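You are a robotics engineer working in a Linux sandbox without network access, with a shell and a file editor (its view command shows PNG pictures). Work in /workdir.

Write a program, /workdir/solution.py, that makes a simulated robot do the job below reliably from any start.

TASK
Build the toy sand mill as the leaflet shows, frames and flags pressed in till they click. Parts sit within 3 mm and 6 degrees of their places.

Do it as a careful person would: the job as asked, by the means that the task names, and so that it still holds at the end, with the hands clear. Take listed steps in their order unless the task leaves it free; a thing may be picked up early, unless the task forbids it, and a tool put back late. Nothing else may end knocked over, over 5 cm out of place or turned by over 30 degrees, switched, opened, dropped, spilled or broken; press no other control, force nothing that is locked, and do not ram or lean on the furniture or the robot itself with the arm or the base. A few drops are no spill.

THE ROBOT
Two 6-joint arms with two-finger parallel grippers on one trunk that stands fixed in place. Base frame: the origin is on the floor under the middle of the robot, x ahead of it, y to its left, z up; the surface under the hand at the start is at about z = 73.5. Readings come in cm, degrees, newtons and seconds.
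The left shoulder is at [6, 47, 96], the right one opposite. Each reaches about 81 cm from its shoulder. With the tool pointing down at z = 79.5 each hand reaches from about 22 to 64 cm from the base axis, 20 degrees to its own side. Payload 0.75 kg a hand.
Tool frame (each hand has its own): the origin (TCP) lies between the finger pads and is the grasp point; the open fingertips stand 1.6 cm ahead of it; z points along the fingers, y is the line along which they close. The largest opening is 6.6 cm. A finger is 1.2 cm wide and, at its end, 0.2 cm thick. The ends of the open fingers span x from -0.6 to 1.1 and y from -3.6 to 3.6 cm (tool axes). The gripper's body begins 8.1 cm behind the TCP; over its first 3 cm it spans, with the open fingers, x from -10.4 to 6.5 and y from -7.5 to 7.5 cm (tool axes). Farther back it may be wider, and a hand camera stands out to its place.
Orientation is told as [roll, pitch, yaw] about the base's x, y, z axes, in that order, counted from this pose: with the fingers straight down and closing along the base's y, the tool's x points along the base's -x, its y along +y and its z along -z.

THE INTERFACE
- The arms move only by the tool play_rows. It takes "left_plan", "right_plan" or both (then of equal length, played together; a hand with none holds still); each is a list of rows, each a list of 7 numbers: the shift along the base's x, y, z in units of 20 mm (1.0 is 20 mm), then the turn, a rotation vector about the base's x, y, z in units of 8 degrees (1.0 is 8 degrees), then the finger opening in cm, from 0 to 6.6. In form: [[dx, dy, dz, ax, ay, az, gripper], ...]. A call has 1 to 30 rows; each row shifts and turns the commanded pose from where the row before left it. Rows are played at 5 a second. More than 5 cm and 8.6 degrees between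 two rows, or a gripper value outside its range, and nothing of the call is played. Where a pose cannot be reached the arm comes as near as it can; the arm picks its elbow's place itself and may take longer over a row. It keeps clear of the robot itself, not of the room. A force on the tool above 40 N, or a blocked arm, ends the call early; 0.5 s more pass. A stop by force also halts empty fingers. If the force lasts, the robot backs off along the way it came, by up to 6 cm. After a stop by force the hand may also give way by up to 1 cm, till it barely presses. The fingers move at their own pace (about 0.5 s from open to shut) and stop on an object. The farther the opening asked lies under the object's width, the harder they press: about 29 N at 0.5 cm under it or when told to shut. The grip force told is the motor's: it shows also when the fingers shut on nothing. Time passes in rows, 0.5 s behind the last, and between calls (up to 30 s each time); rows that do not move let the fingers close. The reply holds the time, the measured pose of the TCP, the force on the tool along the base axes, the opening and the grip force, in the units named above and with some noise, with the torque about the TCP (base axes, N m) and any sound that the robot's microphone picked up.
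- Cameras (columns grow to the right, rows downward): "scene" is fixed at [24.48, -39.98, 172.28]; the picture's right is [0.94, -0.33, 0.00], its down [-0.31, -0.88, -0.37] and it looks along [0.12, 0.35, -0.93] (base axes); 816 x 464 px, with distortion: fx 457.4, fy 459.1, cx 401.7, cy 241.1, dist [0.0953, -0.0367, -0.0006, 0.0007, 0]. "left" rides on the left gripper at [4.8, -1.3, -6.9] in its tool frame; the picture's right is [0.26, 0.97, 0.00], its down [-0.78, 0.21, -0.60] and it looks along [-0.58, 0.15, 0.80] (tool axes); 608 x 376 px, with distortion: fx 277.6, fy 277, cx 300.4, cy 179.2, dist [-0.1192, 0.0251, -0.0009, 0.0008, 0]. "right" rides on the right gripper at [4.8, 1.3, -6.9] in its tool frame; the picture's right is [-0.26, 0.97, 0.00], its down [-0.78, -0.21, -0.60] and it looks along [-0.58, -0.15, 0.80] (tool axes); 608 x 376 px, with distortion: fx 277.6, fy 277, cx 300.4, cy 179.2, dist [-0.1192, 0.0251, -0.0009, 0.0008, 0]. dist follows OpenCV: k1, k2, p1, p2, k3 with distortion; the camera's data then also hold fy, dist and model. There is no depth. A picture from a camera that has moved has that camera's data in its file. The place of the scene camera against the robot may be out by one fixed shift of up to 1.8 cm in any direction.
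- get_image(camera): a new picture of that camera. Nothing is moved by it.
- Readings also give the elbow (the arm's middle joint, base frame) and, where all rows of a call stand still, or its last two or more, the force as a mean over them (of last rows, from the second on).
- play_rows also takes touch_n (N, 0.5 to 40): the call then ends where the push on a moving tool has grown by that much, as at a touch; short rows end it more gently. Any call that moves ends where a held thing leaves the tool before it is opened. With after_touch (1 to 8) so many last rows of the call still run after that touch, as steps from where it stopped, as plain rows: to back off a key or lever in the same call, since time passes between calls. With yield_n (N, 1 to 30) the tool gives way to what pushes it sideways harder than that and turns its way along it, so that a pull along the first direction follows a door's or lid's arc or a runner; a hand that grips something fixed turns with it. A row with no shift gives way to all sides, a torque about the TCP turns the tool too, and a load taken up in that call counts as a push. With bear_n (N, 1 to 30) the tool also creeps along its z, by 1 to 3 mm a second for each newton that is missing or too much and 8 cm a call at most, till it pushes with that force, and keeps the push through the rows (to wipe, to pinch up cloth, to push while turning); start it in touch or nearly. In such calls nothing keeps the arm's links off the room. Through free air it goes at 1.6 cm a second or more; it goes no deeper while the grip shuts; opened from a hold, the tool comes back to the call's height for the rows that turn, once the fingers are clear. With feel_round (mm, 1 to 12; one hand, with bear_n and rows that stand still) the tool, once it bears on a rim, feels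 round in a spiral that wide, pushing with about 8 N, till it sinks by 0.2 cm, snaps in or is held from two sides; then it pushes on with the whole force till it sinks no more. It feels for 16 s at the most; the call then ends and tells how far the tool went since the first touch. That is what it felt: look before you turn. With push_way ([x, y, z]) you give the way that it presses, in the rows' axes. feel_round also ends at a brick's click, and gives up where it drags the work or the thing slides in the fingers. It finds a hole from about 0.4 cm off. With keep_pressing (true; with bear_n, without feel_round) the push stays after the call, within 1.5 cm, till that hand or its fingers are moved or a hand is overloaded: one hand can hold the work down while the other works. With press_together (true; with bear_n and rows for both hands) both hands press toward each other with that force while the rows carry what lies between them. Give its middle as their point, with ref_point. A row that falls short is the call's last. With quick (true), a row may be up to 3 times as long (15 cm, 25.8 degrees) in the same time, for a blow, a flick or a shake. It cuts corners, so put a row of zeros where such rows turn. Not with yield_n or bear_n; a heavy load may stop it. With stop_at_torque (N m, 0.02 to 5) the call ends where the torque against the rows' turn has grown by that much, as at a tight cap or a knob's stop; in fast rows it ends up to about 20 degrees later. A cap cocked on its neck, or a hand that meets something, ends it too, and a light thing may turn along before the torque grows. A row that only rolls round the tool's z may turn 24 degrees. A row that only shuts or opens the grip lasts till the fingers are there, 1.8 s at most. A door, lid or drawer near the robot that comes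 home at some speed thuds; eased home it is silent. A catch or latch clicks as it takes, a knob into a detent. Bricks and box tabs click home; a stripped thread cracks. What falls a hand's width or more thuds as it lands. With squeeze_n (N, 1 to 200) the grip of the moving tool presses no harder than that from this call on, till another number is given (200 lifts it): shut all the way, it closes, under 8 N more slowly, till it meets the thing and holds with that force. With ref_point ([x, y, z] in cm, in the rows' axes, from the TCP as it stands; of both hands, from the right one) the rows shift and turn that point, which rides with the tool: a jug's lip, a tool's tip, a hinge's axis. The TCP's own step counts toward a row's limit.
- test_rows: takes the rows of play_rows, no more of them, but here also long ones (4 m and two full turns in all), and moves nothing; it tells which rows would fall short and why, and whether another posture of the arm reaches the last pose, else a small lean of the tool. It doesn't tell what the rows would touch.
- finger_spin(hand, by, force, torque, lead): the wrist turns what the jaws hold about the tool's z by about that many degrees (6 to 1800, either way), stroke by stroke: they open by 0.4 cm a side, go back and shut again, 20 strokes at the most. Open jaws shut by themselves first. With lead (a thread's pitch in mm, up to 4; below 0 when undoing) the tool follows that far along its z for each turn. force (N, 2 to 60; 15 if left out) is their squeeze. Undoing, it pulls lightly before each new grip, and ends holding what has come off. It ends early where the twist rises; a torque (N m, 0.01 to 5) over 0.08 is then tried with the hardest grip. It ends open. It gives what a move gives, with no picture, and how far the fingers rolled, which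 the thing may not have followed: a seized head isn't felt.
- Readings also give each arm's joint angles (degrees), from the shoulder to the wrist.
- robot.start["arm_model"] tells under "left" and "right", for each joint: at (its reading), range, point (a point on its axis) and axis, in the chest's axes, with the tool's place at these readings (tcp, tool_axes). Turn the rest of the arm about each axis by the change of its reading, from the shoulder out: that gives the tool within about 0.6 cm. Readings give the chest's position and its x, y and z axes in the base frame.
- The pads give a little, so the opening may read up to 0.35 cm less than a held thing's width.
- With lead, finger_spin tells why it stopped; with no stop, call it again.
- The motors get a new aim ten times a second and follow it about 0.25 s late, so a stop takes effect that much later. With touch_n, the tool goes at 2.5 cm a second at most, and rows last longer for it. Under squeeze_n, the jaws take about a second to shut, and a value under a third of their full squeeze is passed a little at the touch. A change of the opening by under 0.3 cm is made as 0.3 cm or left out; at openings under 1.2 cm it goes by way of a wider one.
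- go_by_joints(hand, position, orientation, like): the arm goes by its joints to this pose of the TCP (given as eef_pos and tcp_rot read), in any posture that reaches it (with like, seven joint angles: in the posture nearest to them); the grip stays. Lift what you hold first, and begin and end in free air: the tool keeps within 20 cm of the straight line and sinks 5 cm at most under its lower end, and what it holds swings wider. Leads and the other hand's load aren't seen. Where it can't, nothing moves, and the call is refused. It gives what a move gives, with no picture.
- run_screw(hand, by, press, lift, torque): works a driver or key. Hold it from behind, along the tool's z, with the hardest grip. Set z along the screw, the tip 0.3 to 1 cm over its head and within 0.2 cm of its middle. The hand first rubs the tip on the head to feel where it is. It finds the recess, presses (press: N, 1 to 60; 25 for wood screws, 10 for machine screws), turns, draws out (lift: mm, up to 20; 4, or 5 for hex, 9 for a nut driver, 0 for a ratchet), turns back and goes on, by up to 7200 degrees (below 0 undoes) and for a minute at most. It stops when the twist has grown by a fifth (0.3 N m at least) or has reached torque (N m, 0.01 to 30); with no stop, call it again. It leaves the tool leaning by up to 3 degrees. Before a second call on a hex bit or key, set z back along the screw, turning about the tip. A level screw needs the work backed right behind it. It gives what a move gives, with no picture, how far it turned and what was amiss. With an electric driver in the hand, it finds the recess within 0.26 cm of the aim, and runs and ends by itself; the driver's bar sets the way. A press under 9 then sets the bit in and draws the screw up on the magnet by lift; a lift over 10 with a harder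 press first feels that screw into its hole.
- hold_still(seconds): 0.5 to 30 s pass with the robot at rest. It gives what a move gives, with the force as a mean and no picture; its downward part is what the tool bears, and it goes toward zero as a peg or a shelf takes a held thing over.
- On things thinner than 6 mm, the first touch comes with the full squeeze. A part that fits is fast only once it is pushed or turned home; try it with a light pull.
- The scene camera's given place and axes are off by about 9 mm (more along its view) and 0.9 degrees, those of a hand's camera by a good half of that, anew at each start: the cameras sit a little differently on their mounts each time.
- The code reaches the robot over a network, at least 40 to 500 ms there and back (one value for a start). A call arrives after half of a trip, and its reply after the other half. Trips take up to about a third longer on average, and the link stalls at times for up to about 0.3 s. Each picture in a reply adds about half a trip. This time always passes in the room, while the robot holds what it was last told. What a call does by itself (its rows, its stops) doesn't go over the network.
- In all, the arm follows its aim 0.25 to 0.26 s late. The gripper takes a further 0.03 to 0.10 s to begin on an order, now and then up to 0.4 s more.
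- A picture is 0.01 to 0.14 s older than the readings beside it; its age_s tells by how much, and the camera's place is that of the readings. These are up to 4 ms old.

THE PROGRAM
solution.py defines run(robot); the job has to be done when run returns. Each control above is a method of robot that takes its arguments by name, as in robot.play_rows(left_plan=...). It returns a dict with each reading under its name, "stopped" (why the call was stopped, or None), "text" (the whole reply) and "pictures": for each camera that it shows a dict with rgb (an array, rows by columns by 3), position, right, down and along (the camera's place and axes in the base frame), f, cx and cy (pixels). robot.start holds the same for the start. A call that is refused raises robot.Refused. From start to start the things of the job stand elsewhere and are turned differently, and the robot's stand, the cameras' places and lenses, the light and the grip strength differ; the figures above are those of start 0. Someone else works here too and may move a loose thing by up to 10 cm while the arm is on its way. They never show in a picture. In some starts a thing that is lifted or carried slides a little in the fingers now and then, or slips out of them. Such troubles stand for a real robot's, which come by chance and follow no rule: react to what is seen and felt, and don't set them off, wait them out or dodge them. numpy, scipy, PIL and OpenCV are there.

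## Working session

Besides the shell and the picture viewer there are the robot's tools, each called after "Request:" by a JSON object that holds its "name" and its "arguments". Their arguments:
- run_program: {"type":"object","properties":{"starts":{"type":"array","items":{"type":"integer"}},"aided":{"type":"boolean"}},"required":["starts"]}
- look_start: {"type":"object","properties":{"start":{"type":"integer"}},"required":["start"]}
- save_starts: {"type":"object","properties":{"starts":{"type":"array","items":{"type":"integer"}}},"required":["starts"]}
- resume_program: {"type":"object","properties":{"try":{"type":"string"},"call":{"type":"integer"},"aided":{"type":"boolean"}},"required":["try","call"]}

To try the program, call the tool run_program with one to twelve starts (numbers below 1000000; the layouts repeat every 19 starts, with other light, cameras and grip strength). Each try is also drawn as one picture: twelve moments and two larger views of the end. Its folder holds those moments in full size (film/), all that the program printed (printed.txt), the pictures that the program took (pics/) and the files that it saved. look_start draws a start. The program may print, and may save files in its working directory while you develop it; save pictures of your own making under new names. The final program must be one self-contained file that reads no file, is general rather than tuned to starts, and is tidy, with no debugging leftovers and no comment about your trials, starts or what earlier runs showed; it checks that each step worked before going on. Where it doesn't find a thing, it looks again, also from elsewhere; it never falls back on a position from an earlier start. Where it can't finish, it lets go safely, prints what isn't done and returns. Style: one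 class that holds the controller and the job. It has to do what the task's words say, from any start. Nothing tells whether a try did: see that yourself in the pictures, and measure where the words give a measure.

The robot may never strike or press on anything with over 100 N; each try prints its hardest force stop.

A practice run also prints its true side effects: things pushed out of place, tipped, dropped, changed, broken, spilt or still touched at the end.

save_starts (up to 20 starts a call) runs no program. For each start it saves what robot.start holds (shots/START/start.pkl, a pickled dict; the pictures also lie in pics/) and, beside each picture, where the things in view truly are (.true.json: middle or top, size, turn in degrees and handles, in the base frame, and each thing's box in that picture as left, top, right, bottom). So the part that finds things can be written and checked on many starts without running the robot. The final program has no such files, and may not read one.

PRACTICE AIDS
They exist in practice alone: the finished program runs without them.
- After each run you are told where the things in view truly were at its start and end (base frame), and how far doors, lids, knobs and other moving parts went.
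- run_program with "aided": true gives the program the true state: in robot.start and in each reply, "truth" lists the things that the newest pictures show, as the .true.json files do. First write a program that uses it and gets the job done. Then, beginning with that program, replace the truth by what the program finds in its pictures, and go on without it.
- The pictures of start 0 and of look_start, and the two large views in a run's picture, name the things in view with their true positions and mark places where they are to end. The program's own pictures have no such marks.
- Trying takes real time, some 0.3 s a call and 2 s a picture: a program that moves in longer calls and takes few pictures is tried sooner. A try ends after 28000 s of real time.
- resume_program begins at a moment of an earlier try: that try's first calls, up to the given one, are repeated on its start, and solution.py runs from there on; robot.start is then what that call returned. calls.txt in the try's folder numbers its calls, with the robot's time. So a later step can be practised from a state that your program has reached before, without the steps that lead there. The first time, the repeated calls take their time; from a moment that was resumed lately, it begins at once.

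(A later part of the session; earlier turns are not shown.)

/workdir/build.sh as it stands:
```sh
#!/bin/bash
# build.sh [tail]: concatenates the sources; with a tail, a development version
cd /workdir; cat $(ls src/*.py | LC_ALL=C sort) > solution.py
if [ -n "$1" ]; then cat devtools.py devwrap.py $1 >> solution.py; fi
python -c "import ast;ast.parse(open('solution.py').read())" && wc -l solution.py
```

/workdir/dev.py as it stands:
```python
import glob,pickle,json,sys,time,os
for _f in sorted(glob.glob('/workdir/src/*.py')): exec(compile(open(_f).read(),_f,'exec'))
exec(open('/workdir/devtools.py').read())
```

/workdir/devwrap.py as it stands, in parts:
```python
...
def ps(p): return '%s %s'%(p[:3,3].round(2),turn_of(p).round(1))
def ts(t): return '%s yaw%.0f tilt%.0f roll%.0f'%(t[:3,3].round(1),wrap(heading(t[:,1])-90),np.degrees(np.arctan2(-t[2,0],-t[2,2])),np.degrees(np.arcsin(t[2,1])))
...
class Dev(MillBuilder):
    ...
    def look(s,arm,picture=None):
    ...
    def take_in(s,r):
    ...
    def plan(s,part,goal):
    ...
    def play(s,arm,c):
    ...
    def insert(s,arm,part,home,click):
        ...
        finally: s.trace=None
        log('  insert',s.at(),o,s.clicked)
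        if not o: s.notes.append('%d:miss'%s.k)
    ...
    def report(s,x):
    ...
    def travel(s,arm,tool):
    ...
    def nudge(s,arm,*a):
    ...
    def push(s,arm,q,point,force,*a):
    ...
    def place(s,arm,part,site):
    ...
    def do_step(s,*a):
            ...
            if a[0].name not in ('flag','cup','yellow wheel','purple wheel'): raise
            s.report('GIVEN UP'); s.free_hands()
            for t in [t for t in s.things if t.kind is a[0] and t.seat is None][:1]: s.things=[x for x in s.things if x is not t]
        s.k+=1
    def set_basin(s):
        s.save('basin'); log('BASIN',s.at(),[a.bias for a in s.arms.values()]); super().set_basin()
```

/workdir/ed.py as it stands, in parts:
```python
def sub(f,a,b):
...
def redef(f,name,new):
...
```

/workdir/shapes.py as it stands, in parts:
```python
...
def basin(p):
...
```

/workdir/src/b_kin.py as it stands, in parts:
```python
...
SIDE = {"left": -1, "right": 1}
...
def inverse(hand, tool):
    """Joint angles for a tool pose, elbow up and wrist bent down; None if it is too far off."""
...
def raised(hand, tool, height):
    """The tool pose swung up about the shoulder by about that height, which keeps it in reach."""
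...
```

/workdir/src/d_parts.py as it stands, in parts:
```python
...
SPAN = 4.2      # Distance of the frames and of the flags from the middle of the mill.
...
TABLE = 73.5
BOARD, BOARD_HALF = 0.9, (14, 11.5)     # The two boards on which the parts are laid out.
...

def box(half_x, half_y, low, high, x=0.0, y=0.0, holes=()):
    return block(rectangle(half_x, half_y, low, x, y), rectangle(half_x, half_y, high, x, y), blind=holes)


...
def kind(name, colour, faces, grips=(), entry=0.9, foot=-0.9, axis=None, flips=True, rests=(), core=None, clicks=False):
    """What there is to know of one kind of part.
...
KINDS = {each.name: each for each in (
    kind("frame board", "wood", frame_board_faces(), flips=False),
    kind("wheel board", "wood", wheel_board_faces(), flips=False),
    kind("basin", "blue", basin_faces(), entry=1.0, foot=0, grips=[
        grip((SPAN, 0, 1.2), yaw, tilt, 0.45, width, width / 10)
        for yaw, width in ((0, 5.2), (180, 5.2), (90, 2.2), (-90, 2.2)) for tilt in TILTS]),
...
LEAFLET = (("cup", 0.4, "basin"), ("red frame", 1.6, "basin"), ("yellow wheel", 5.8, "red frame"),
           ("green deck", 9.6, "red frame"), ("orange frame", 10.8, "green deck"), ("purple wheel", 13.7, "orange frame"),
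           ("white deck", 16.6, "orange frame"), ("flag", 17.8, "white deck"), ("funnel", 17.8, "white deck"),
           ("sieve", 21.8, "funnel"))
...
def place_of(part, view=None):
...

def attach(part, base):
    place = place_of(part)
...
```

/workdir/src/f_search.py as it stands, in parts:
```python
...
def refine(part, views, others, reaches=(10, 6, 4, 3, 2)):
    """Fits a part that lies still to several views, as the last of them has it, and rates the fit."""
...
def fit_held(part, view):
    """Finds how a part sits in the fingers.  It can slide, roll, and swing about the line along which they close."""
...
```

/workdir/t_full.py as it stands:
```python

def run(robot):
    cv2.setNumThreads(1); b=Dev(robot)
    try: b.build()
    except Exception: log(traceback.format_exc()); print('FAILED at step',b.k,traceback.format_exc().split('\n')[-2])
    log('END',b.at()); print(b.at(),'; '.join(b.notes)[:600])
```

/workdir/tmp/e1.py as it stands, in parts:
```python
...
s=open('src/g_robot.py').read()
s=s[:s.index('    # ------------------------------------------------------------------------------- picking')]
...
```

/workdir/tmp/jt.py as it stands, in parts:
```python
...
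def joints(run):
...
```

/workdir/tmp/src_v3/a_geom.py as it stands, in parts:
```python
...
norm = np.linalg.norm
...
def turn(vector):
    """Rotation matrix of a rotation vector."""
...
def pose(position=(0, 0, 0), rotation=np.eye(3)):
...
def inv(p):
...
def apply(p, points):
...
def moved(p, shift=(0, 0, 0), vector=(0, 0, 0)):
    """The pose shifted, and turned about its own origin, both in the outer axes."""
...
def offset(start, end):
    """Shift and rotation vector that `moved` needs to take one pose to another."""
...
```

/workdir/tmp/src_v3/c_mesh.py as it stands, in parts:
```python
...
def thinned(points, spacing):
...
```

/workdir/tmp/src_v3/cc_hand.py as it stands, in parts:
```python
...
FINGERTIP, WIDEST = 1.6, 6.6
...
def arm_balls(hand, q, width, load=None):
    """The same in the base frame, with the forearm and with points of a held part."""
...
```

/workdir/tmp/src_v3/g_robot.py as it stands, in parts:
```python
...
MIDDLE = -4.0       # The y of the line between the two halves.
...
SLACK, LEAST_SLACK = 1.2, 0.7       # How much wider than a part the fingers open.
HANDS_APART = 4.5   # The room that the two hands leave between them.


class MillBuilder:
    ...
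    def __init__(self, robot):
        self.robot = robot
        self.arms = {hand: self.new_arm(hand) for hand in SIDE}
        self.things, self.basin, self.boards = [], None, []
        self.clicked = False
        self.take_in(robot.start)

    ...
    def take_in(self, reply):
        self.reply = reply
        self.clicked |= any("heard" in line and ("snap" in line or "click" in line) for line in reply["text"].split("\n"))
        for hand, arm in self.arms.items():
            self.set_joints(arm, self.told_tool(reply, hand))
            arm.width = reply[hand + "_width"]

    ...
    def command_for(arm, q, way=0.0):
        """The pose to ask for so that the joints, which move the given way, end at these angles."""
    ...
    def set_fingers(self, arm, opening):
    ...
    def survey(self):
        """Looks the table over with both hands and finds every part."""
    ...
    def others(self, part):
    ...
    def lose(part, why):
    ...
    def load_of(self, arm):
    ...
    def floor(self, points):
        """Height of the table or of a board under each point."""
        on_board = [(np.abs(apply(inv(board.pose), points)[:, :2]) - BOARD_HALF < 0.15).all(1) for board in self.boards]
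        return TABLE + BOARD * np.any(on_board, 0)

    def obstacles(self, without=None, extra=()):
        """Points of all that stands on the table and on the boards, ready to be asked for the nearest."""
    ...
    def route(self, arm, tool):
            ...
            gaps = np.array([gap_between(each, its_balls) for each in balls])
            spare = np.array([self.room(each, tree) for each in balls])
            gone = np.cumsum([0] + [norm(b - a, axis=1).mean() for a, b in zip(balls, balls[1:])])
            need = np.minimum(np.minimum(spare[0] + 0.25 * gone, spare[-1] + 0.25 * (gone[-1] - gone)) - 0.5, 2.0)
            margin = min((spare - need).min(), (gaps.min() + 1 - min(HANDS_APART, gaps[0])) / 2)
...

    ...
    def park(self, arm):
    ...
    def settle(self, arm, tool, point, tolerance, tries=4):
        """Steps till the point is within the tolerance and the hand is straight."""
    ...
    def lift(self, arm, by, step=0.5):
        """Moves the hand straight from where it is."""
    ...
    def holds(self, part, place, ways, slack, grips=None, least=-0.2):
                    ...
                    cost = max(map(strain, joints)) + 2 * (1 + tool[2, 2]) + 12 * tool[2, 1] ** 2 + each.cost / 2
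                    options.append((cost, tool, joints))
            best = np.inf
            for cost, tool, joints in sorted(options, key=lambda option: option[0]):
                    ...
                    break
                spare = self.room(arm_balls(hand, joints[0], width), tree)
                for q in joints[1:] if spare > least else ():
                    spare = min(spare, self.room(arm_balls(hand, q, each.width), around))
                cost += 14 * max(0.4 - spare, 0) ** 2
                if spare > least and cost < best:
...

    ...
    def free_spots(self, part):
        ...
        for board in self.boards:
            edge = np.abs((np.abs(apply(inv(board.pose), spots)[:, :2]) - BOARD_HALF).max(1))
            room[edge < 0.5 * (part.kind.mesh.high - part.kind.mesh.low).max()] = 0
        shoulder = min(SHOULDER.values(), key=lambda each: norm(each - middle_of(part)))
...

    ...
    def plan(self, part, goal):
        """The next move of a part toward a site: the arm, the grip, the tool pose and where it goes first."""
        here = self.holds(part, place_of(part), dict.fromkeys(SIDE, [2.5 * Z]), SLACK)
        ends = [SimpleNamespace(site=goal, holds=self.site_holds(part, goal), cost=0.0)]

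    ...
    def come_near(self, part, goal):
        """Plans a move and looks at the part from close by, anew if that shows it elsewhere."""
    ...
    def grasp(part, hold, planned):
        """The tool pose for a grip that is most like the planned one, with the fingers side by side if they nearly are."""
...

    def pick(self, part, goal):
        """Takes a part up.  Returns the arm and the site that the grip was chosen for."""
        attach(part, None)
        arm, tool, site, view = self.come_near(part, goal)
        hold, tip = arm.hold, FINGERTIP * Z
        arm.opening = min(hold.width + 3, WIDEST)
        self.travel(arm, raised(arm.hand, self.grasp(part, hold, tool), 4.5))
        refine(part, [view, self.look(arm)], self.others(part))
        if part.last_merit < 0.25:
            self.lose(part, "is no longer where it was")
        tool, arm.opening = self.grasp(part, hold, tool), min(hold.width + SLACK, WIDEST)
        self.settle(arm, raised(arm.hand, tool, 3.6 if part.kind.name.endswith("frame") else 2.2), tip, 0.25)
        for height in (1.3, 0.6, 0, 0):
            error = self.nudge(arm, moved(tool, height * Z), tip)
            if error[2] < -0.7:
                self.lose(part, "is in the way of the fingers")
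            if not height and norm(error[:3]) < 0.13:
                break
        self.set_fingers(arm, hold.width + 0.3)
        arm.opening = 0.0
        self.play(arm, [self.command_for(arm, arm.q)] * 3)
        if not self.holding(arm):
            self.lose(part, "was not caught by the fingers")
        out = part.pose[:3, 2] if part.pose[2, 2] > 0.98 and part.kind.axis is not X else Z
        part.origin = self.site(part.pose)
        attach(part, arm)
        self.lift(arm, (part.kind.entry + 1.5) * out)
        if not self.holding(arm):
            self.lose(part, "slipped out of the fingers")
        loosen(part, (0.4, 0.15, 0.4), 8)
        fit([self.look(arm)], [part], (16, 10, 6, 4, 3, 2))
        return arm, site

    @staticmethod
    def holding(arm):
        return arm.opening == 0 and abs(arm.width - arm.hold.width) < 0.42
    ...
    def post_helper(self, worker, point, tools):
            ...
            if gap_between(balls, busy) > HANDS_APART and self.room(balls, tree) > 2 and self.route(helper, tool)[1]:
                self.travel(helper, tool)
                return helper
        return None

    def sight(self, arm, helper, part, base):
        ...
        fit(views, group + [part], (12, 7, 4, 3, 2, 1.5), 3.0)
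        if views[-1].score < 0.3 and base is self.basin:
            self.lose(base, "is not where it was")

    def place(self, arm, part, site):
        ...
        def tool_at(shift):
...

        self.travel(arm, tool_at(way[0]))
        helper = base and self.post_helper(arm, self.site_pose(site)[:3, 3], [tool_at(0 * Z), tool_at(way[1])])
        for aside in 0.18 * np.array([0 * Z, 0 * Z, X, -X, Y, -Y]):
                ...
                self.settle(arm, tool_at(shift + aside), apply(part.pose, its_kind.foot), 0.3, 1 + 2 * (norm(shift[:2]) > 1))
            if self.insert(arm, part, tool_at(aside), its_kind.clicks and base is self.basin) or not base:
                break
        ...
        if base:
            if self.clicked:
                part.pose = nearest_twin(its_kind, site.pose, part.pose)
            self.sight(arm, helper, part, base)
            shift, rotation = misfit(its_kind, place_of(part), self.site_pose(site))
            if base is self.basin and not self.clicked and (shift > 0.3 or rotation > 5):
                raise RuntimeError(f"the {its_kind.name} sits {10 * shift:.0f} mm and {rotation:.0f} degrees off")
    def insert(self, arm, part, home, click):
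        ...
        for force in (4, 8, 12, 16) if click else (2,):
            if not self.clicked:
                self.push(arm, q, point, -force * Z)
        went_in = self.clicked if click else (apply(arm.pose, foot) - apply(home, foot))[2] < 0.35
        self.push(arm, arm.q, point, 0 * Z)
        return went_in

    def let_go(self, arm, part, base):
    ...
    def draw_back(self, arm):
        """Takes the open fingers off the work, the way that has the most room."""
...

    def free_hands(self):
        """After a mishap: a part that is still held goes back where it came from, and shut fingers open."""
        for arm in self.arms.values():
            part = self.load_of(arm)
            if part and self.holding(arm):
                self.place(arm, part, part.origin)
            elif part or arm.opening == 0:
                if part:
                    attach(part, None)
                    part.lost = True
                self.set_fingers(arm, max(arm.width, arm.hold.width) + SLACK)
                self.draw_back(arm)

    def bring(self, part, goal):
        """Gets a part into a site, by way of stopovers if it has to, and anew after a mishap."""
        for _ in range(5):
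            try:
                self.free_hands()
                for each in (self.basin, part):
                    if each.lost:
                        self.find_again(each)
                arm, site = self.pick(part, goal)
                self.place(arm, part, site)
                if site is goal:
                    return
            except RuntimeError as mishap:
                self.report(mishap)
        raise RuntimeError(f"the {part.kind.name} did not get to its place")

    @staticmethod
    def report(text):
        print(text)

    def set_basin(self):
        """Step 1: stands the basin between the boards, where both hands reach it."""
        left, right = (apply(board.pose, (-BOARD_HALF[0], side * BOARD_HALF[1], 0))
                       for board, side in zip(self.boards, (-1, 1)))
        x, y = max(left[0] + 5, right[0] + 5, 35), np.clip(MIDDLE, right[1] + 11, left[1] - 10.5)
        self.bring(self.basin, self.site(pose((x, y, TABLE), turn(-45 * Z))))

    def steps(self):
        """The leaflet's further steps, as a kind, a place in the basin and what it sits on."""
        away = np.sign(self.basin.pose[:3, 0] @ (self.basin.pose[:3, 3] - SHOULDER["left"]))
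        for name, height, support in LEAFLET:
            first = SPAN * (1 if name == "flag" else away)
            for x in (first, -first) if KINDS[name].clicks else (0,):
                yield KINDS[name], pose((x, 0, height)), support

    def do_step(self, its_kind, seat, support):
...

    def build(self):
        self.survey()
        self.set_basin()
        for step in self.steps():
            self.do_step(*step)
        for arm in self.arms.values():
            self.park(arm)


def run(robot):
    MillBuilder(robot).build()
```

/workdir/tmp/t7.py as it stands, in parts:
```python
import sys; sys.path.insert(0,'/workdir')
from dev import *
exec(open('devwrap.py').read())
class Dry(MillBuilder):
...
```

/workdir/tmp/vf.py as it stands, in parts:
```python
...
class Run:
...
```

```bash
cd /workdir && cat > tmp/e21.py <<'E'
import sys; sys.path.insert(0,'/workdir')
from ed import *
G='g_robot'
sub(G,'''        self.clicked = False
        self.take_in(robot.start)''','''        self.clicks = 0         # Parts that were heard to snap in, less those that popped out.
        self.bad_poses = []     # Where the hands were when something went wrong with the part in work.
        self.take_in(robot.start)''')
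sub(G,'''        self.clicked |= any("heard" in line and ("snap" in line or "click" in line) for line in reply["text"].split("\\n"))
''','''        heard = " ".join(line for line in reply["text"].split("\\n") if line.startswith("heard"))
        self.clicks += heard.count("snap") + heard.count("click") - heard.count("pop")
''')
sub('d_parts','''def box(half_x''','''def clutter(balls):
    """How deep a hand is in the far corners and the back of the table, where the tubs and the leaflet stand."""
    x, y, z, radius = balls[balls[:, 3] > 1, :4].T
    tubs = np.min([x - 52.5, np.abs(y + 3) - 38, TABLE + 9 - z], 0)
    leaflet = np.minimum(x - 60 - 0.6 * (z - TABLE), TABLE + 28 - z)
    return (np.maximum(tubs, leaflet) + radius).max()


def box(half_x''')
sub(G,'''            spare = np.array([self.room(each, tree) for each in balls])
            gone = np.cumsum([0] + [norm(b - a, axis=1).mean() for a, b in zip(balls, balls[1:])])
''','''            spare = np.array([(self.room(each, tree), 2 - clutter(each) / 2) for each in balls])
            gone = np.cumsum([0] + [norm(b - a, axis=1).mean() for a, b in zip(balls, balls[1:])])[:, None]
''')
sub(G,'''                    options.append((cost, tool, joints))
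''','''                    cost += sum(4 * (norm(offset(tool, bad).reshape(2, 3), axis=1) < (8, 20)).all() for bad in self.bad_poses)
                    options.append((cost, tool, joints))
''')
sub(G,'''                spare = self.room(arm_balls(hand, joints[0], width), tree)
''','''                balls = arm_balls(hand, joints[0], width)
                spare = self.room(balls, tree)
''')
sub(G,'cost += 14 * max(0.4 - spare, 0) ** 2','cost += 14 * max(0.4 - spare, 0) ** 2 + 2 * max(clutter(balls), 0)')
sub(G,'dict.fromkeys(SIDE, [2.5 * Z]), SLACK)','dict.fromkeys(SIDE, [2.5 * Z]), SLACK,\n                          [each.before for each in part.kind.grips])')
redef(G,'pick','''
    def pick(self, part, goal):
        """Takes a part up.  Returns the arm and the site that the grip was chosen for."""
        attach(part, None)
        arm, tool, site, view = self.come_near(part, goal)
        hold, tip = arm.hold.before, FINGERTIP * Z
        arm.opening = min(hold.width + 3, WIDEST)
        self.travel(arm, raised(arm.hand, self.grasp(part, hold, tool) @ pose(-2.2 * Z), 2.6))
        refine(part, [view, self.look(arm)], self.others(part))
        if part.last_score < 0.28:
            self.lose(part, "is no longer where it was")
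        tool, arm.opening = self.grasp(part, hold, tool), min(hold.width + SLACK, WIDEST)
        self.settle(arm, raised(arm.hand, tool, 3.4 if part.kind.name.endswith("frame") else 2.2), tip, 0.25)
        for height in (1.3, 0.6, 0, 0):
            error = self.nudge(arm, moved(tool, height * Z), tip)
            if error[2] < -0.7:
                self.lift(arm, 2.5 * Z)
                self.lose(part, "is in the way of the fingers")
            if not height and norm(error[:3]) < 0.13:
                break
        self.set_fingers(arm, arm.hold.width + 0.3)
        arm.opening = 0.0
        self.play(arm, [self.command_for(arm, arm.q)] * 3)
        if not self.holding(arm):
            self.lose(part, "was not caught by the fingers")
        attach(part, arm)
        part.pose = inv(arm.hold.tool) @ hold.tool @ part.pose
        arm.took_at, part.origin = arm.pose, place_of(part)
        upright = part.origin[2, 2] > 0.98 and part.kind.axis is not X
        self.lift(arm, (part.kind.entry + 1.5) * (part.origin[:3, 2] if upright else Z))
        if not self.holding(arm):
            self.lose(part, "slipped out of the fingers")
        fit_held(part, self.look(arm))
        return arm, site
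''')
sub(G,'''                self.travel(helper, tool)
                return helper
''','''                with suppress(RuntimeError):
                    self.travel(helper, tool)
                return helper
''')
sub(G,'''        if views[-1].score < 0.3 and base is self.basin:
            self.lose(base, "is not where it was")
''','''        if part.base is arm and part.score < 0.45:
            fit_held(part, views[-1])
        if base is self.basin and max(base.score, views[-1].score) < 0.3:
            self.lose(base, "is not where it was")
''')
sub(G,'''        self.travel(arm, tool_at(way[0]))
''','''        click = its_kind.clicks and base is self.basin
        self.travel(arm, tool_at(way[0]))
''')
sub(G,'tool_at(aside), its_kind.clicks and base is self.basin) or not base','tool_at(aside), click) or not base')
sub(G,'''            if self.clicked:
                part.pose''','''            if click:
                part.pose''')
sub(G,'and not self.clicked and (shift','and not click and (shift')
sub(G,'''        self.clicked = False
        for level''','''        clicks = self.clicks
        for level''')
sub(G,'''            if not self.clicked:
                self.push(arm, q, point, -force * Z)
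        went_in = self.clicked if click else (apply(arm.pose, foot) - apply(home, foot))[2] < 0.35
        self.push(arm, arm.q, point, 0 * Z)
        return went_in
''','''            if self.clicks <= clicks:
                self.push(arm, q, point, -force * Z)
        is_down = (apply(arm.pose, foot) - apply(home, foot))[2] < 0.35
        self.push(arm, arm.q, point, 0 * Z)
        return self.clicks > clicks if click else is_down
''')
redef(G,'free_hands','''
    def free_hands(self):
        """After a mishap: a part that is still held goes back where it came from, and shut fingers open."""
        for arm in self.arms.values():
            part = self.load_of(arm)
            if part and self.holding(arm):
                with suppress(RuntimeError):
                    self.place(arm, part, self.site(part.origin))
            if part and self.holding(arm):
                self.travel(arm, raised(arm.hand, arm.took_at, part.kind.entry + 1.5))
                self.lift(arm, offset(arm.pose, arm.took_at)[:3] + 0.4 * Z)
            if arm.opening == 0:
                if part:
                    attach(part, None)
                    part.lost = True
                self.set_fingers(arm, max(arm.width, arm.hold.width) + SLACK)
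                self.draw_back(arm)
''')
redef(G,'bring','''
    def bring(self, part, goal):
        """Gets a part into a site, by way of stopovers if it has to, and anew after a mishap."""
        self.bad_poses = []
        for _ in range(TRIES):
            try:
                self.free_hands()
                for each in (self.basin, part):
                    if each.lost:
                        self.find_again(each)
                arm, site = self.pick(part, goal)
                self.place(arm, part, site)
                if site is goal:
                    return
            except (RuntimeError, self.robot.Refused) as mishap:
                self.bad_poses += [arm.pose for arm in self.arms.values()]
                self.report(mishap)
        raise RuntimeError(f"the {part.kind.name} did not get to its place")
''')
sub(G,'''HANDS_APART = 4.5   # The room that the two hands leave between them.
''','''HANDS_APART = 4.5   # The room that the two hands leave between them.
TRIES = 9           # How often a part is taken up at most.
''')
redef(G,'set_basin','''
    def set_basin(self):
        """Step 1: stands the basin on a free spot between the boards, where both hands reach it."""
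        tree, rim = self.obstacles(self.basin), thinned(self.basin.kind.cloud, 1.0)
        nearest = max(35, *(board.pose[0, 3] - BOARD_HALF[0] + 5 for board in self.boards))

        def merit(place):
            points, (x, y) = apply(place, rim), place[:2, 3]
            room = min(tree.query(points)[0].min(), *(off_board(board, points).min() for board in self.boards))
            return 3 * min(room, 1.3) + min(room, 2.5) - 0.2 * abs(y - MIDDLE) - 0.3 * x

        places = [pose((nearest + x, MIDDLE + y, TABLE), turn(-45 * Z)) for x in range(8) for y in np.arange(-12, 12, 0.5)]
        self.bring(self.basin, self.site(max(places, key=merit)))
''')
sub('d_parts','''def attach(part''','''def off_board(board, points):
    """How far each point lies outside a board's edge."""
    return (np.abs(apply(inv(board.pose), points)[:, :2]) - BOARD_HALF).max(1)


def attach(part''')
sub(G,'''        on_board = [(np.abs(apply(inv(board.pose), points)[:, :2]) - BOARD_HALF < 0.15).all(1) for board in self.boards]
        return TABLE + BOARD * np.any(on_board, 0)''','''        return TABLE + BOARD * np.any([off_board(board, points) < 0.15 for board in self.boards], 0)''')
sub(G,'''            edge = np.abs((np.abs(apply(inv(board.pose), spots)[:, :2]) - BOARD_HALF).max(1))
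            room[edge < 0.5''','''            room[np.abs(off_board(board, spots)) < 0.5''')
sub('devwrap.py',"o,s.clicked)","o,s.clicks)")
E
python tmp/e21.py && cat > tmp/b1.py <<'E'
import sys; sys.path.insert(0,'/workdir/tmp')
from vf import *
for run in sorted(glob.glob('runs/014*')):
    r=Run(run[5:]); b=r.state('basin'); b.bring=lambda p,s:print(run,ps(s.pose),[ps(x.pose) for x in b.boards],[off_board(x,apply(s.pose,p.kind.cloud)).min().round(1) for x in b.boards]); b.set_basin()
r=Run('014_start15'); b=r.state('plan659'); b.bad_poses=[]
part=[t for t in b.things if t.kind.name=='flag' and t.seat is None][0]
t=time.time(); o=b.plan(part,b.site(pose((-SPAN,0,17.8)),b.basin)); print(time.time()-t,ts(o[2]),inverse('right',o[2]),o[1].before.width,ps(o[3].pose))
E
python tmp/b1.py; cat tmp/t7.py; ls tmp/s_*
```

```text
runs/014_start0 [35.32 -5.   73.5 ] [  0.   0. -45.] ['[43.94 18.61 73.5 ] [0.  0.  0.3]', '[ 44.32 -32.32  73.5 ] [0.  0.  0.5]'] [np.float64(2.6), np.float64(6.5)]
runs/014_start15 [35.92 -4.   73.5 ] [  0.   0. -45.] ['[44.73 23.6  73.5 ] [0.  0.  0.2]', '[ 44.92 -27.37  73.5 ] [0.  0.  0.1]'] [np.float64(6.6), np.float64(2.5)]
runs/014_start16 [36.5 -3.5 73.5] [  0.   0. -45.] ['[43.43 25.07 73.5 ] [ 0.   0.  -2.2]', '[ 45.5  -26.89  73.5 ] [0.  0.  1.7]'] [np.float64(8.0), np.float64(2.7)]
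runs/014_start4 [37.44 -4.5  73.5 ] [  0.   0. -45.] ['[44.62 19.01 73.5 ] [0.  0.  0.5]', '[ 46.44 -33.41  73.5 ] [ 0.   0.  -0.6]'] [np.float64(2.5), np.float64(7.9)]
runs/014_start5 [35.  -9.5 73.5] [  0.   0. -45.] ['[36.34 14.02 73.5 ] [ 0.   0.  -4.1]', '[ 39.02 -40.38  73.5 ] [0.  0.  0.2]'] [np.float64(2.8), np.float64(10.0)]
runs/014_start9 [35.  -5.5 73.5] [  0.   0. -45.] ['[43.6  18.72 73.5 ] [0.  0.  0.3]', '[ 43.89 -32.28  73.5 ] [ 0.   0.  -0.2]'] [np.float64(3.2), np.float64(5.8)]
15.014894008636475 [ 61.9 -24.7  75. ] yaw151 tilt-26 roll-1 [  28.48   57.02   61.6   -27.98   49.27 -106.04] 1.5333333333333332 [ 48.01 -46.65  74.14] [92.  0.  0.]
import sys; sys.path.insert(0,'/workdir')
from dev import *
exec(open('devwrap.py').read())
class Dry(MillBuilder):
    def __init__(s,f):
        vars(s).update(KU(open(f,'rb')).load())
        for t in s.things: t.lost=False
    def survey(s): pass
    def park(s,a): pass
    def find_again(s,p): raise SystemExit('LOST')
    def pick(s,part,goal):
        attach(part,None); t0=time.time(); arm,hold,tool,site=s.plan(part,goal)
        key=(arm.hand,[g is hold for g in part.kind.grips].index(True)); e=s.site_holds(part,site)[key]; a=s.holds(part,part.pose,dict.fromkeys(SIDE, [2.5 * Z]),SLACK)[key]
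        if a.cost+e.cost>3 or part.kind.axis is X: print(' %-12s'%part.kind.name,arm.hand[0],ts(tool),'c%.1f'%a.cost,'->',ts(e.tool),'c%.1f'%e.cost,'' if site is goal else 'VIA','%.1fs'%(time.time()-t0))
        return arm,site
    def place(s,arm,part,site): part.base,part.pose=site.base,site.pose
print(sys.argv[1]); Dry(f'tmp/s_{sys.argv[1]}.pkl').build()
tmp/s_009_start10.pkl
tmp/s_009_start14.pkl
tmp/s_009_start15.pkl
tmp/s_009_start4.pkl
tmp/s_009_start5.pkl
tmp/s_009_start9.pkl
tmp/s_010_start0.pkl
tmp/s_010_start10.pkl
tmp/s_010_start4.pkl
```

```bash
cd /workdir && cat > tmp/e22.py <<'E'
import sys; sys.path.insert(0,'/workdir')
from ed import *
G='g_robot'
redef(G,'build','''
    def build(self):
        """Does the job and ends with the hands clear.  If a step fails for good, it says what is left."""
        left = ["basin"] + [name for name, _, _ in LEAFLET for _ in range(1 + KINDS[name].clicks)]
        try:
            self.survey()
            self.set_basin()
            left.pop(0)
            for step in self.steps():
                self.do_step(*step)
                left.pop(0)
        except self.mishaps as why:
            print(f"Stopped: {why}.  Not in place: {', '.join(left)}.")
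        with suppress(*self.mishaps):
            self.free_hands()
        for arm in self.arms.values():
            with suppress(*self.mishaps):
                self.park(arm)
''')
sub(G,'''        self.robot = robot
''','''        self.robot, self.mishaps = robot, (RuntimeError, robot.Refused)
''')
sub(G,'except (RuntimeError, self.robot.Refused) as mishap','except self.mishaps as mishap')
E
python tmp/e22.py && ./build.sh t_full.py
```

```text
1912 solution.py
```

Request:
{"name": "run_program", "arguments": {"starts": [1,3,8,13,14,17], "aided": true}}

```text
start 1: the program ran to its end; ended at 2537 s after 1992 calls; force stops 0; side effects: none; picture: runs/018_start1/film.png
truly, at the start (base frame, cm): blue mill basin middle [49.7, -7.0, 74.3], turned -28.0 degrees; pink catch cup middle [45.9, 7.3, 75.3], turned 28.0 degrees; large yellow wheel middle [40.3, -26.7, 78.1], turned -93.0 degrees; green mill deck middle [38.9, 18.4, 75.0], turned 139.0 degrees; small purple wheel middle [49.8, -27.2, 77.4], turned -93.0 degrees; white mill deck middle [50.5, 26.0, 75.0], turned -99.0 degrees; red mill funnel middle [40.6, -38.5, 77.2], turned -93.0 degrees; yellow mill sieve middle [59.1, -43.1, 75.7], turned 49.0 degrees; tall red frame middle [58.0, 27.2, 79.6], turned -90.0 degrees; tall red frame middle [58.0, 15.6, 79.6], turned -90.0 degrees; short orange frame middle [58.0, 21.4, 78.5], turned -90.0 degrees; short orange frame middle [58.0, 9.8, 78.5], turned -90.0 degrees; green flag middle [64.2, -31.4, 74.8], turned -176.0 degrees; green flag middle [48.1, -50.0, 73.9], turned -139.0 degrees; wheel board middle [49.5, -32.0, 76.0], turned -93.0 degrees; frame board middle [49.0, 18.5, 74.5], turned -90.0 degrees
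truly, at the end (base frame, cm): blue mill basin middle [40.6, -5.0, 74.3], turned -46.0 degrees; pink catch cup middle [40.7, -5.2, 74.8], turned 36.0 degrees; large yellow wheel middle [40.7, -5.1, 79.3], turned -46.0 degrees; green mill deck middle [40.7, -5.0, 83.7], turned 134.0 degrees; small purple wheel middle [40.8, -5.1, 87.2], turned -46.0 degrees; white mill deck middle [40.7, -5.0, 90.7], turned -46.0 degrees; red mill funnel middle [41.1, -39.6, 77.0], turned 113.0 degrees; yellow mill sieve middle [56.0, -44.5, 75.7], turned 49.0 degrees; tall red frame middle [43.6, -8.0, 79.1], turned -45.0 degrees; tall red frame middle [37.7, -2.0, 79.1], turned -46.0 degrees; short orange frame middle [43.6, -8.0, 87.2], turned -46.0 degrees; short orange frame middle [37.8, -2.0, 87.2], turned -46.0 degrees; green flag middle [66.9, -31.3, 73.9], turned 8.0 degrees; green flag middle [44.2, -8.7, 94.7], turned -49.0 degrees; wheel board middle [46.2, -33.4, 76.0], turned -94.0 degrees; frame board middle [48.9, 18.6, 74.5], turned -90.0 degrees
Stopped: the funnel did not get to its place.  Not in place: funnel, sieve.
[1992 t2537 cpu510] 0:the basin was not caught by the fingers; 0:miss; 10:the flag is in the way of the fingers; 10:the flag is in the way of the fingers; 10:the flag was not caught by the fingers; 10:the flag is in the way of the fingers; 10:the flag is in the way of the fingers; 10:the flag is in the way of the fingers; 10:the right arm does not reach that far; 10:the flag cannot be taken to its place from where it seems to lie; 10:the flag was not caught by the fingers; 10:GIVEN UP; 11:miss; 11:miss; 11:miss; 11:miss; 11:miss; 11:miss; 11:the funnel does not go in; 11:miss; 11:miss; 11:miss; 11:miss; 11:miss;

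start 3: the program ran to its end; ended at 986 s after 568 calls; force stops 0; side effects: none; picture: runs/018_start3/film.png
truly, at the start (base frame, cm): blue mill basin middle [47.7, 3.9, 74.3], turned 29.0 degrees; pink catch cup middle [31.2, 21.0, 75.3], turned -144.0 degrees; large yellow wheel middle [34.6, -17.7, 78.1], turned -90.0 degrees; green mill deck middle [33.4, 32.3, 75.0], turned -48.0 degrees; small purple wheel middle [44.1, -17.7, 77.4], turned -90.0 degrees; white mill deck middle [43.0, 33.0, 75.0], turned -90.0 degrees; red mill funnel middle [47.6, -38.1, 76.0], turned 115.0 degrees; yellow mill sieve middle [38.3, -34.6, 75.6], turned 122.0 degrees; tall red frame middle [53.0, 37.2, 79.6], turned -90.0 degrees; tall red frame middle [53.0, 25.6, 79.6], turned -90.0 degrees; short orange frame middle [53.0, 31.4, 78.5], turned -90.0 degrees; short orange frame middle [53.0, 19.8, 78.5], turned -90.0 degrees; green flag middle [54.8, -13.4, 74.7], turned -178.0 degrees; green flag middle [53.2, -29.9, 74.8], turned 108.0 degrees; frame board middle [44.0, 28.5, 74.5], turned -90.0 degrees; wheel board middle [44.0, -22.5, 76.0], turned -90.0 degrees
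truly, at the end (base frame, cm): blue mill basin middle [35.4, 1.1, 74.3], turned -45.0 degrees; pink catch cup middle [35.5, 1.1, 74.8], turned -174.0 degrees; large yellow wheel middle [35.5, 1.0, 79.3], turned -46.0 degrees; green mill deck middle [35.5, 1.1, 83.7], turned -45.0 degrees; small purple wheel middle [35.4, 1.1, 87.2], turned -45.0 degrees; white mill deck middle [35.5, 1.2, 90.7], turned -45.0 degrees; red mill funnel middle [35.6, 1.1, 92.8], turned 93.0 degrees; yellow mill sieve middle [35.7, 1.1, 96.0], turned -88.0 degrees; tall red frame middle [38.4, -1.9, 79.1], turned -45.0 degrees; tall red frame middle [32.5, 4.1, 79.1], turned -45.0 degrees; short orange frame middle [38.5, -1.8, 87.2], turned -45.0 degrees; short orange frame middle [32.5, 4.1, 87.2], turned -45.0 degrees; green flag middle [54.8, -13.4, 74.7], turned -178.0 degrees; green flag middle [39.2, -2.5, 94.7], turned -43.0 degrees; frame board middle [44.1, 28.5, 74.5], turned -90.0 degrees; wheel board middle [44.0, -22.5, 76.0], turned -90.0 degrees
[568 t986 cpu321] 10:the right arm does not reach that far; 10:the right arm does not reach that far; 10:the right arm does not reach that far; 10:the right arm does not reach that far; 10:the right arm does not reach that far; 10:the right arm does not reach that far; 10:the right arm does not reach that far; 10:the right arm does not reach that far; 10:the right arm does not reach that far; 10:GIVEN UP

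start 8: the program ran to its end; ended at 1375 s after 946 calls; force stops 0; side effects: mill flag0 on the floor; picture: runs/018_start8/film.png
truly, at the start (base frame, cm): blue mill basin middle [52.0, -0.1, 74.3], turned 91.0 degrees; pink catch cup middle [39.0, 14.7, 75.3], turned 6.0 degrees; large yellow wheel middle [39.6, -22.7, 78.1], turned -90.0 degrees; green mill deck middle [37.9, 39.2, 74.7], turned -95.0 degrees; small purple wheel middle [49.1, -22.7, 77.4], turned -90.0 degrees; white mill deck middle [45.6, 27.5, 75.0], turned -169.0 degrees; red mill funnel middle [40.5, -34.5, 77.2], turned -90.0 degrees; yellow mill sieve middle [54.8, -43.5, 74.8], turned 1.0 degrees; tall red frame middle [57.9, 33.0, 79.6], turned -92.0 degrees; tall red frame middle [57.5, 21.5, 79.6], turned -92.0 degrees; short orange frame middle [57.7, 27.3, 78.5], turned -92.0 degrees; short orange frame middle [57.3, 15.7, 78.5], turned -92.0 degrees; green flag middle [61.9, -18.8, 74.4], turned 75.0 degrees; green flag middle [41.0, -41.7, 73.9], turned -101.0 degrees; frame board middle [48.6, 24.7, 74.5], turned -92.0 degrees; wheel board middle [49.0, -27.5, 76.0], turned -90.0 degrees
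truly, at the end (base frame, cm): blue mill basin middle [40.2, -3.8, 74.3], turned 136.0 degrees; pink catch cup middle [40.4, -3.8, 74.8], turned -45.0 degrees; large yellow wheel middle [40.3, -3.7, 79.3], turned -45.0 degrees; green mill deck middle [40.2, -3.8, 83.7], turned 136.0 degrees; small purple wheel middle [40.2, -3.9, 87.2], turned -45.0 degrees; white mill deck middle [40.3, -3.8, 90.7], turned 136.0 degrees; red mill funnel middle [40.3, -3.8, 92.8], turned -100.0 degrees; yellow mill sieve middle [40.3, -3.9, 96.0], turned 165.0 degrees; tall red frame middle [43.2, -6.7, 79.1], turned -44.0 degrees; tall red frame middle [37.2, -0.8, 79.1], turned -44.0 degrees; short orange frame middle [37.2, -0.8, 87.2], turned -44.0 degrees; green flag middle [36.6, -0.1, 94.7], turned 135.0 degrees; wheel board middle [49.5, -26.8, 76.0], turned -91.0 degrees; frame board middle [48.6, 24.7, 74.5], turned -92.0 degrees
[946 t1375 cpu166] 9:the flag is in the way of the fingers; 9:the flag sits in the fingers so that it cannot be put in; 9:miss; 9:miss; 10:the flag is not where it was; 10:no flag was found; 10:no flag was found; 10:no flag was found; 10:no flag was found; 10:no flag was found; 10:no flag was found; 10:no flag was found; 10:GIVEN UP; 11:miss; 11:miss; 11:the right arm stopped short: out of reach

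start 13: the program ran to its end; ended at 1135 s after 657 calls; force stops 0; side effects: none; picture: runs/018_start13/film.png
truly, at the start (base frame, cm): blue mill basin middle [51.9, 4.2, 74.3], turned -86.0 degrees; pink catch cup middle [30.5, 23.0, 75.3], turned 47.0 degrees; large yellow wheel middle [34.6, -17.7, 78.1], turned -90.0 degrees; green mill deck middle [32.4, 39.3, 75.0], turned -80.0 degrees; small purple wheel middle [44.1, -17.7, 77.4], turned -90.0 degrees; white mill deck middle [43.4, 29.1, 75.0], turned -17.0 degrees; red mill funnel middle [53.2, -37.5, 76.0], turned 33.0 degrees; yellow mill sieve middle [38.3, -38.8, 74.8], turned 116.0 degrees; tall red frame middle [53.0, 37.2, 79.6], turned -90.0 degrees; tall red frame middle [53.0, 25.6, 79.6], turned -90.0 degrees; short orange frame middle [53.0, 31.4, 78.5], turned -90.0 degrees; short orange frame middle [53.0, 19.8, 78.5], turned -90.0 degrees; green flag middle [58.7, -14.4, 74.5], turned 114.0 degrees; green flag middle [42.6, -28.0, 74.8], turned -41.0 degrees; wheel board middle [44.0, -22.5, 76.0], turned -90.0 degrees; frame board middle [44.0, 28.5, 74.5], turned -90.0 degrees
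truly, at the end (base frame, cm): blue mill basin middle [35.6, 1.7, 74.3], turned -46.0 degrees; pink catch cup middle [35.6, 1.5, 74.8], turned 5.0 degrees; large yellow wheel middle [35.6, 1.7, 79.3], turned -46.0 degrees; green mill deck middle [35.6, 1.7, 83.7], turned -46.0 degrees; small purple wheel middle [35.5, 1.7, 87.2], turned -46.0 degrees; white mill deck middle [35.6, 1.6, 90.7], turned -46.0 degrees; red mill funnel middle [35.6, 1.7, 92.8], turned -145.0 degrees; yellow mill sieve middle [35.6, 1.9, 96.0], turned -91.0 degrees; tall red frame middle [38.5, -1.3, 79.1], turned -46.0 degrees; tall red frame middle [32.7, 4.7, 79.1], turned -46.0 degrees; short orange frame middle [38.5, -1.3, 87.2], turned -46.0 degrees; short orange frame middle [32.7, 4.7, 87.2], turned -46.0 degrees; green flag middle [33.4, 3.9, 94.7], turned -48.0 degrees; green flag middle [39.2, -2.1, 94.7], turned -46.0 degrees; frame board middle [44.0, 28.5, 74.5], turned -90.0 degrees; wheel board middle [44.1, -22.6, 76.0], turned -90.0 degrees
[657 t1134 cpu119] 9:miss; 9:miss; 9:miss; 9:miss; 9:miss; 9:miss; 9:the flag does not go in

start 14: the program ran to its end; ended at 917 s after 613 calls; force stops 0; side effects: none; picture: runs/018_start14/film.png
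truly, at the start (base frame, cm): blue mill basin middle [54.8, -2.2, 74.3], turned 158.0 degrees; pink catch cup middle [44.2, 12.3, 75.3], turned -45.0 degrees; large yellow wheel middle [31.9, -26.4, 78.1], turned -79.0 degrees; green mill deck middle [37.4, 28.0, 75.0], turned -94.0 degrees; small purple wheel middle [41.2, -24.5, 77.4], turned -79.0 degrees; white mill deck middle [49.8, 40.6, 74.1], turned 167.0 degrees; red mill funnel middle [36.1, -46.2, 75.4], turned 21.0 degrees; yellow mill sieve middle [50.3, -41.3, 75.3], turned -180.0 degrees; tall red frame middle [53.0, 32.2, 79.6], turned -90.0 degrees; tall red frame middle [53.0, 20.6, 79.6], turned -90.0 degrees; short orange frame middle [53.0, 26.4, 78.5], turned -90.0 degrees; short orange frame middle [53.0, 14.8, 78.5], turned -90.0 degrees; green flag middle [64.7, -22.0, 73.9], turned -88.0 degrees; green flag middle [41.5, -33.3, 74.8], turned -86.0 degrees; frame board middle [44.0, 23.5, 74.5], turned -90.0 degrees; wheel board middle [42.1, -29.2, 76.0], turned -79.0 degrees
truly, at the end (base frame, cm): blue mill basin middle [35.5, -3.8, 74.3], turned 136.0 degrees; pink catch cup middle [35.5, -3.9, 74.8], turned -26.0 degrees; large yellow wheel middle [35.5, -3.6, 79.3], turned -44.0 degrees; green mill deck middle [35.5, -3.7, 83.7], turned -44.0 degrees; small purple wheel middle [35.5, -3.7, 87.2], turned -43.0 degrees; white mill deck middle [35.5, -3.7, 90.7], turned 136.0 degrees; red mill funnel middle [35.6, -3.8, 92.8], turned -55.0 degrees; yellow mill sieve middle [35.8, -3.9, 96.0], turned -52.0 degrees; tall red frame middle [38.5, -6.7, 79.1], turned -44.0 degrees; tall red frame middle [32.5, -0.9, 79.1], turned -44.0 degrees; short orange frame middle [38.6,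 -6.6, 87.2], turned -44.0 degrees; short orange frame middle [32.5, -0.8, 87.2], turned -44.0 degrees; green flag middle [37.9, -6.0, 94.7], turned 136.0 degrees; green flag middle [31.9, -0.1, 94.7], turned 131.0 degrees; wheel board middle [42.2, -29.2, 76.0], turned -79.0 degrees; frame board middle [44.1, 23.5, 74.5], turned -90.0 degrees
[613 t917 cpu128] 9:the flag sits in the fingers so that it cannot be put in

start 17: the program ran to its end; ended at 1250 s after 723 calls; force stops 0; side effects: none; picture: runs/018_start17/film.png
truly, at the start (base frame, cm): blue mill basin middle [53.3, 4.5, 74.3], turned 23.0 degrees; pink catch cup middle [34.0, 28.2, 75.3], turned 170.0 degrees; large yellow wheel middle [34.6, -17.7, 78.1], turned -90.0 degrees; green mill deck middle [33.3, 39.0, 75.0], turned -131.0 degrees; small purple wheel middle [44.1, -17.7, 77.4], turned -90.0 degrees; white mill deck middle [43.0, 33.0, 75.0], turned -90.0 degrees; red mill funnel middle [35.4, -33.2, 76.9], turned -139.0 degrees; yellow mill sieve middle [45.0, -29.5, 75.7], turned -90.0 degrees; tall red frame middle [53.0, 37.2, 79.6], turned -90.0 degrees; tall red frame middle [53.0, 25.6, 79.6], turned -90.0 degrees; short orange frame middle [53.0, 31.4, 78.5], turned -90.0 degrees; short orange frame middle [53.0, 19.8, 78.5], turned -90.0 degrees; green flag middle [61.8, -22.4, 73.9], turned -145.0 degrees; green flag middle [55.2, -35.2, 74.3], turned -55.0 degrees; frame board middle [44.0, 28.5, 74.5], turned -90.0 degrees; wheel board middle [44.0, -22.5, 76.0], turned -90.0 degrees
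truly, at the end (base frame, cm): blue mill basin middle [35.5, 1.0, 74.3], turned 136.0 degrees; pink catch cup middle [35.5, 0.9, 74.8], turned -165.0 degrees; large yellow wheel middle [35.6, 1.0, 79.3], turned -44.0 degrees; green mill deck middle [35.5, 1.1, 83.7], turned 136.0 degrees; small purple wheel middle [35.6, 1.0, 87.2], turned -44.0 degrees; white mill deck middle [35.5, 1.1, 90.7], turned -44.0 degrees; red mill funnel middle [35.6, 1.1, 92.8], turned 12.0 degrees; yellow mill sieve middle [35.7, 1.2, 96.0], turned -45.0 degrees; tall red frame middle [38.5, -1.9, 79.1], turned -44.0 degrees; tall red frame middle [32.4, 3.9, 79.1], turned -44.0 degrees; short orange frame middle [38.5, -1.8, 87.2], turned -44.0 degrees; short orange frame middle [32.5, 4.0, 87.2], turned -44.0 degrees; green flag middle [37.8, -1.2, 94.7], turned 141.0 degrees; green flag middle [31.8, 4.7, 94.7], turned 138.0 degrees; frame board middle [44.0, 28.5, 74.5], turned -90.0 degrees; wheel board middle [44.1, -22.5, 76.0], turned -90.0 degrees
[723 t1250 cpu258] 9:miss; 10:the right arm stopped short: stopped in row 1 (right hand): the held thing left the tool; the commanded pose is now the measured one; 10:the flag sits in the fingers so that it cannot be put in; 10:the flag sits in the fingers so that it cannot be put in; 10:the flag is in the way of the fingers; 10:the right arm stopped short: stopped in row 2 (right hand): the held thing left the tool; the commanded pose is now the measured one
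```

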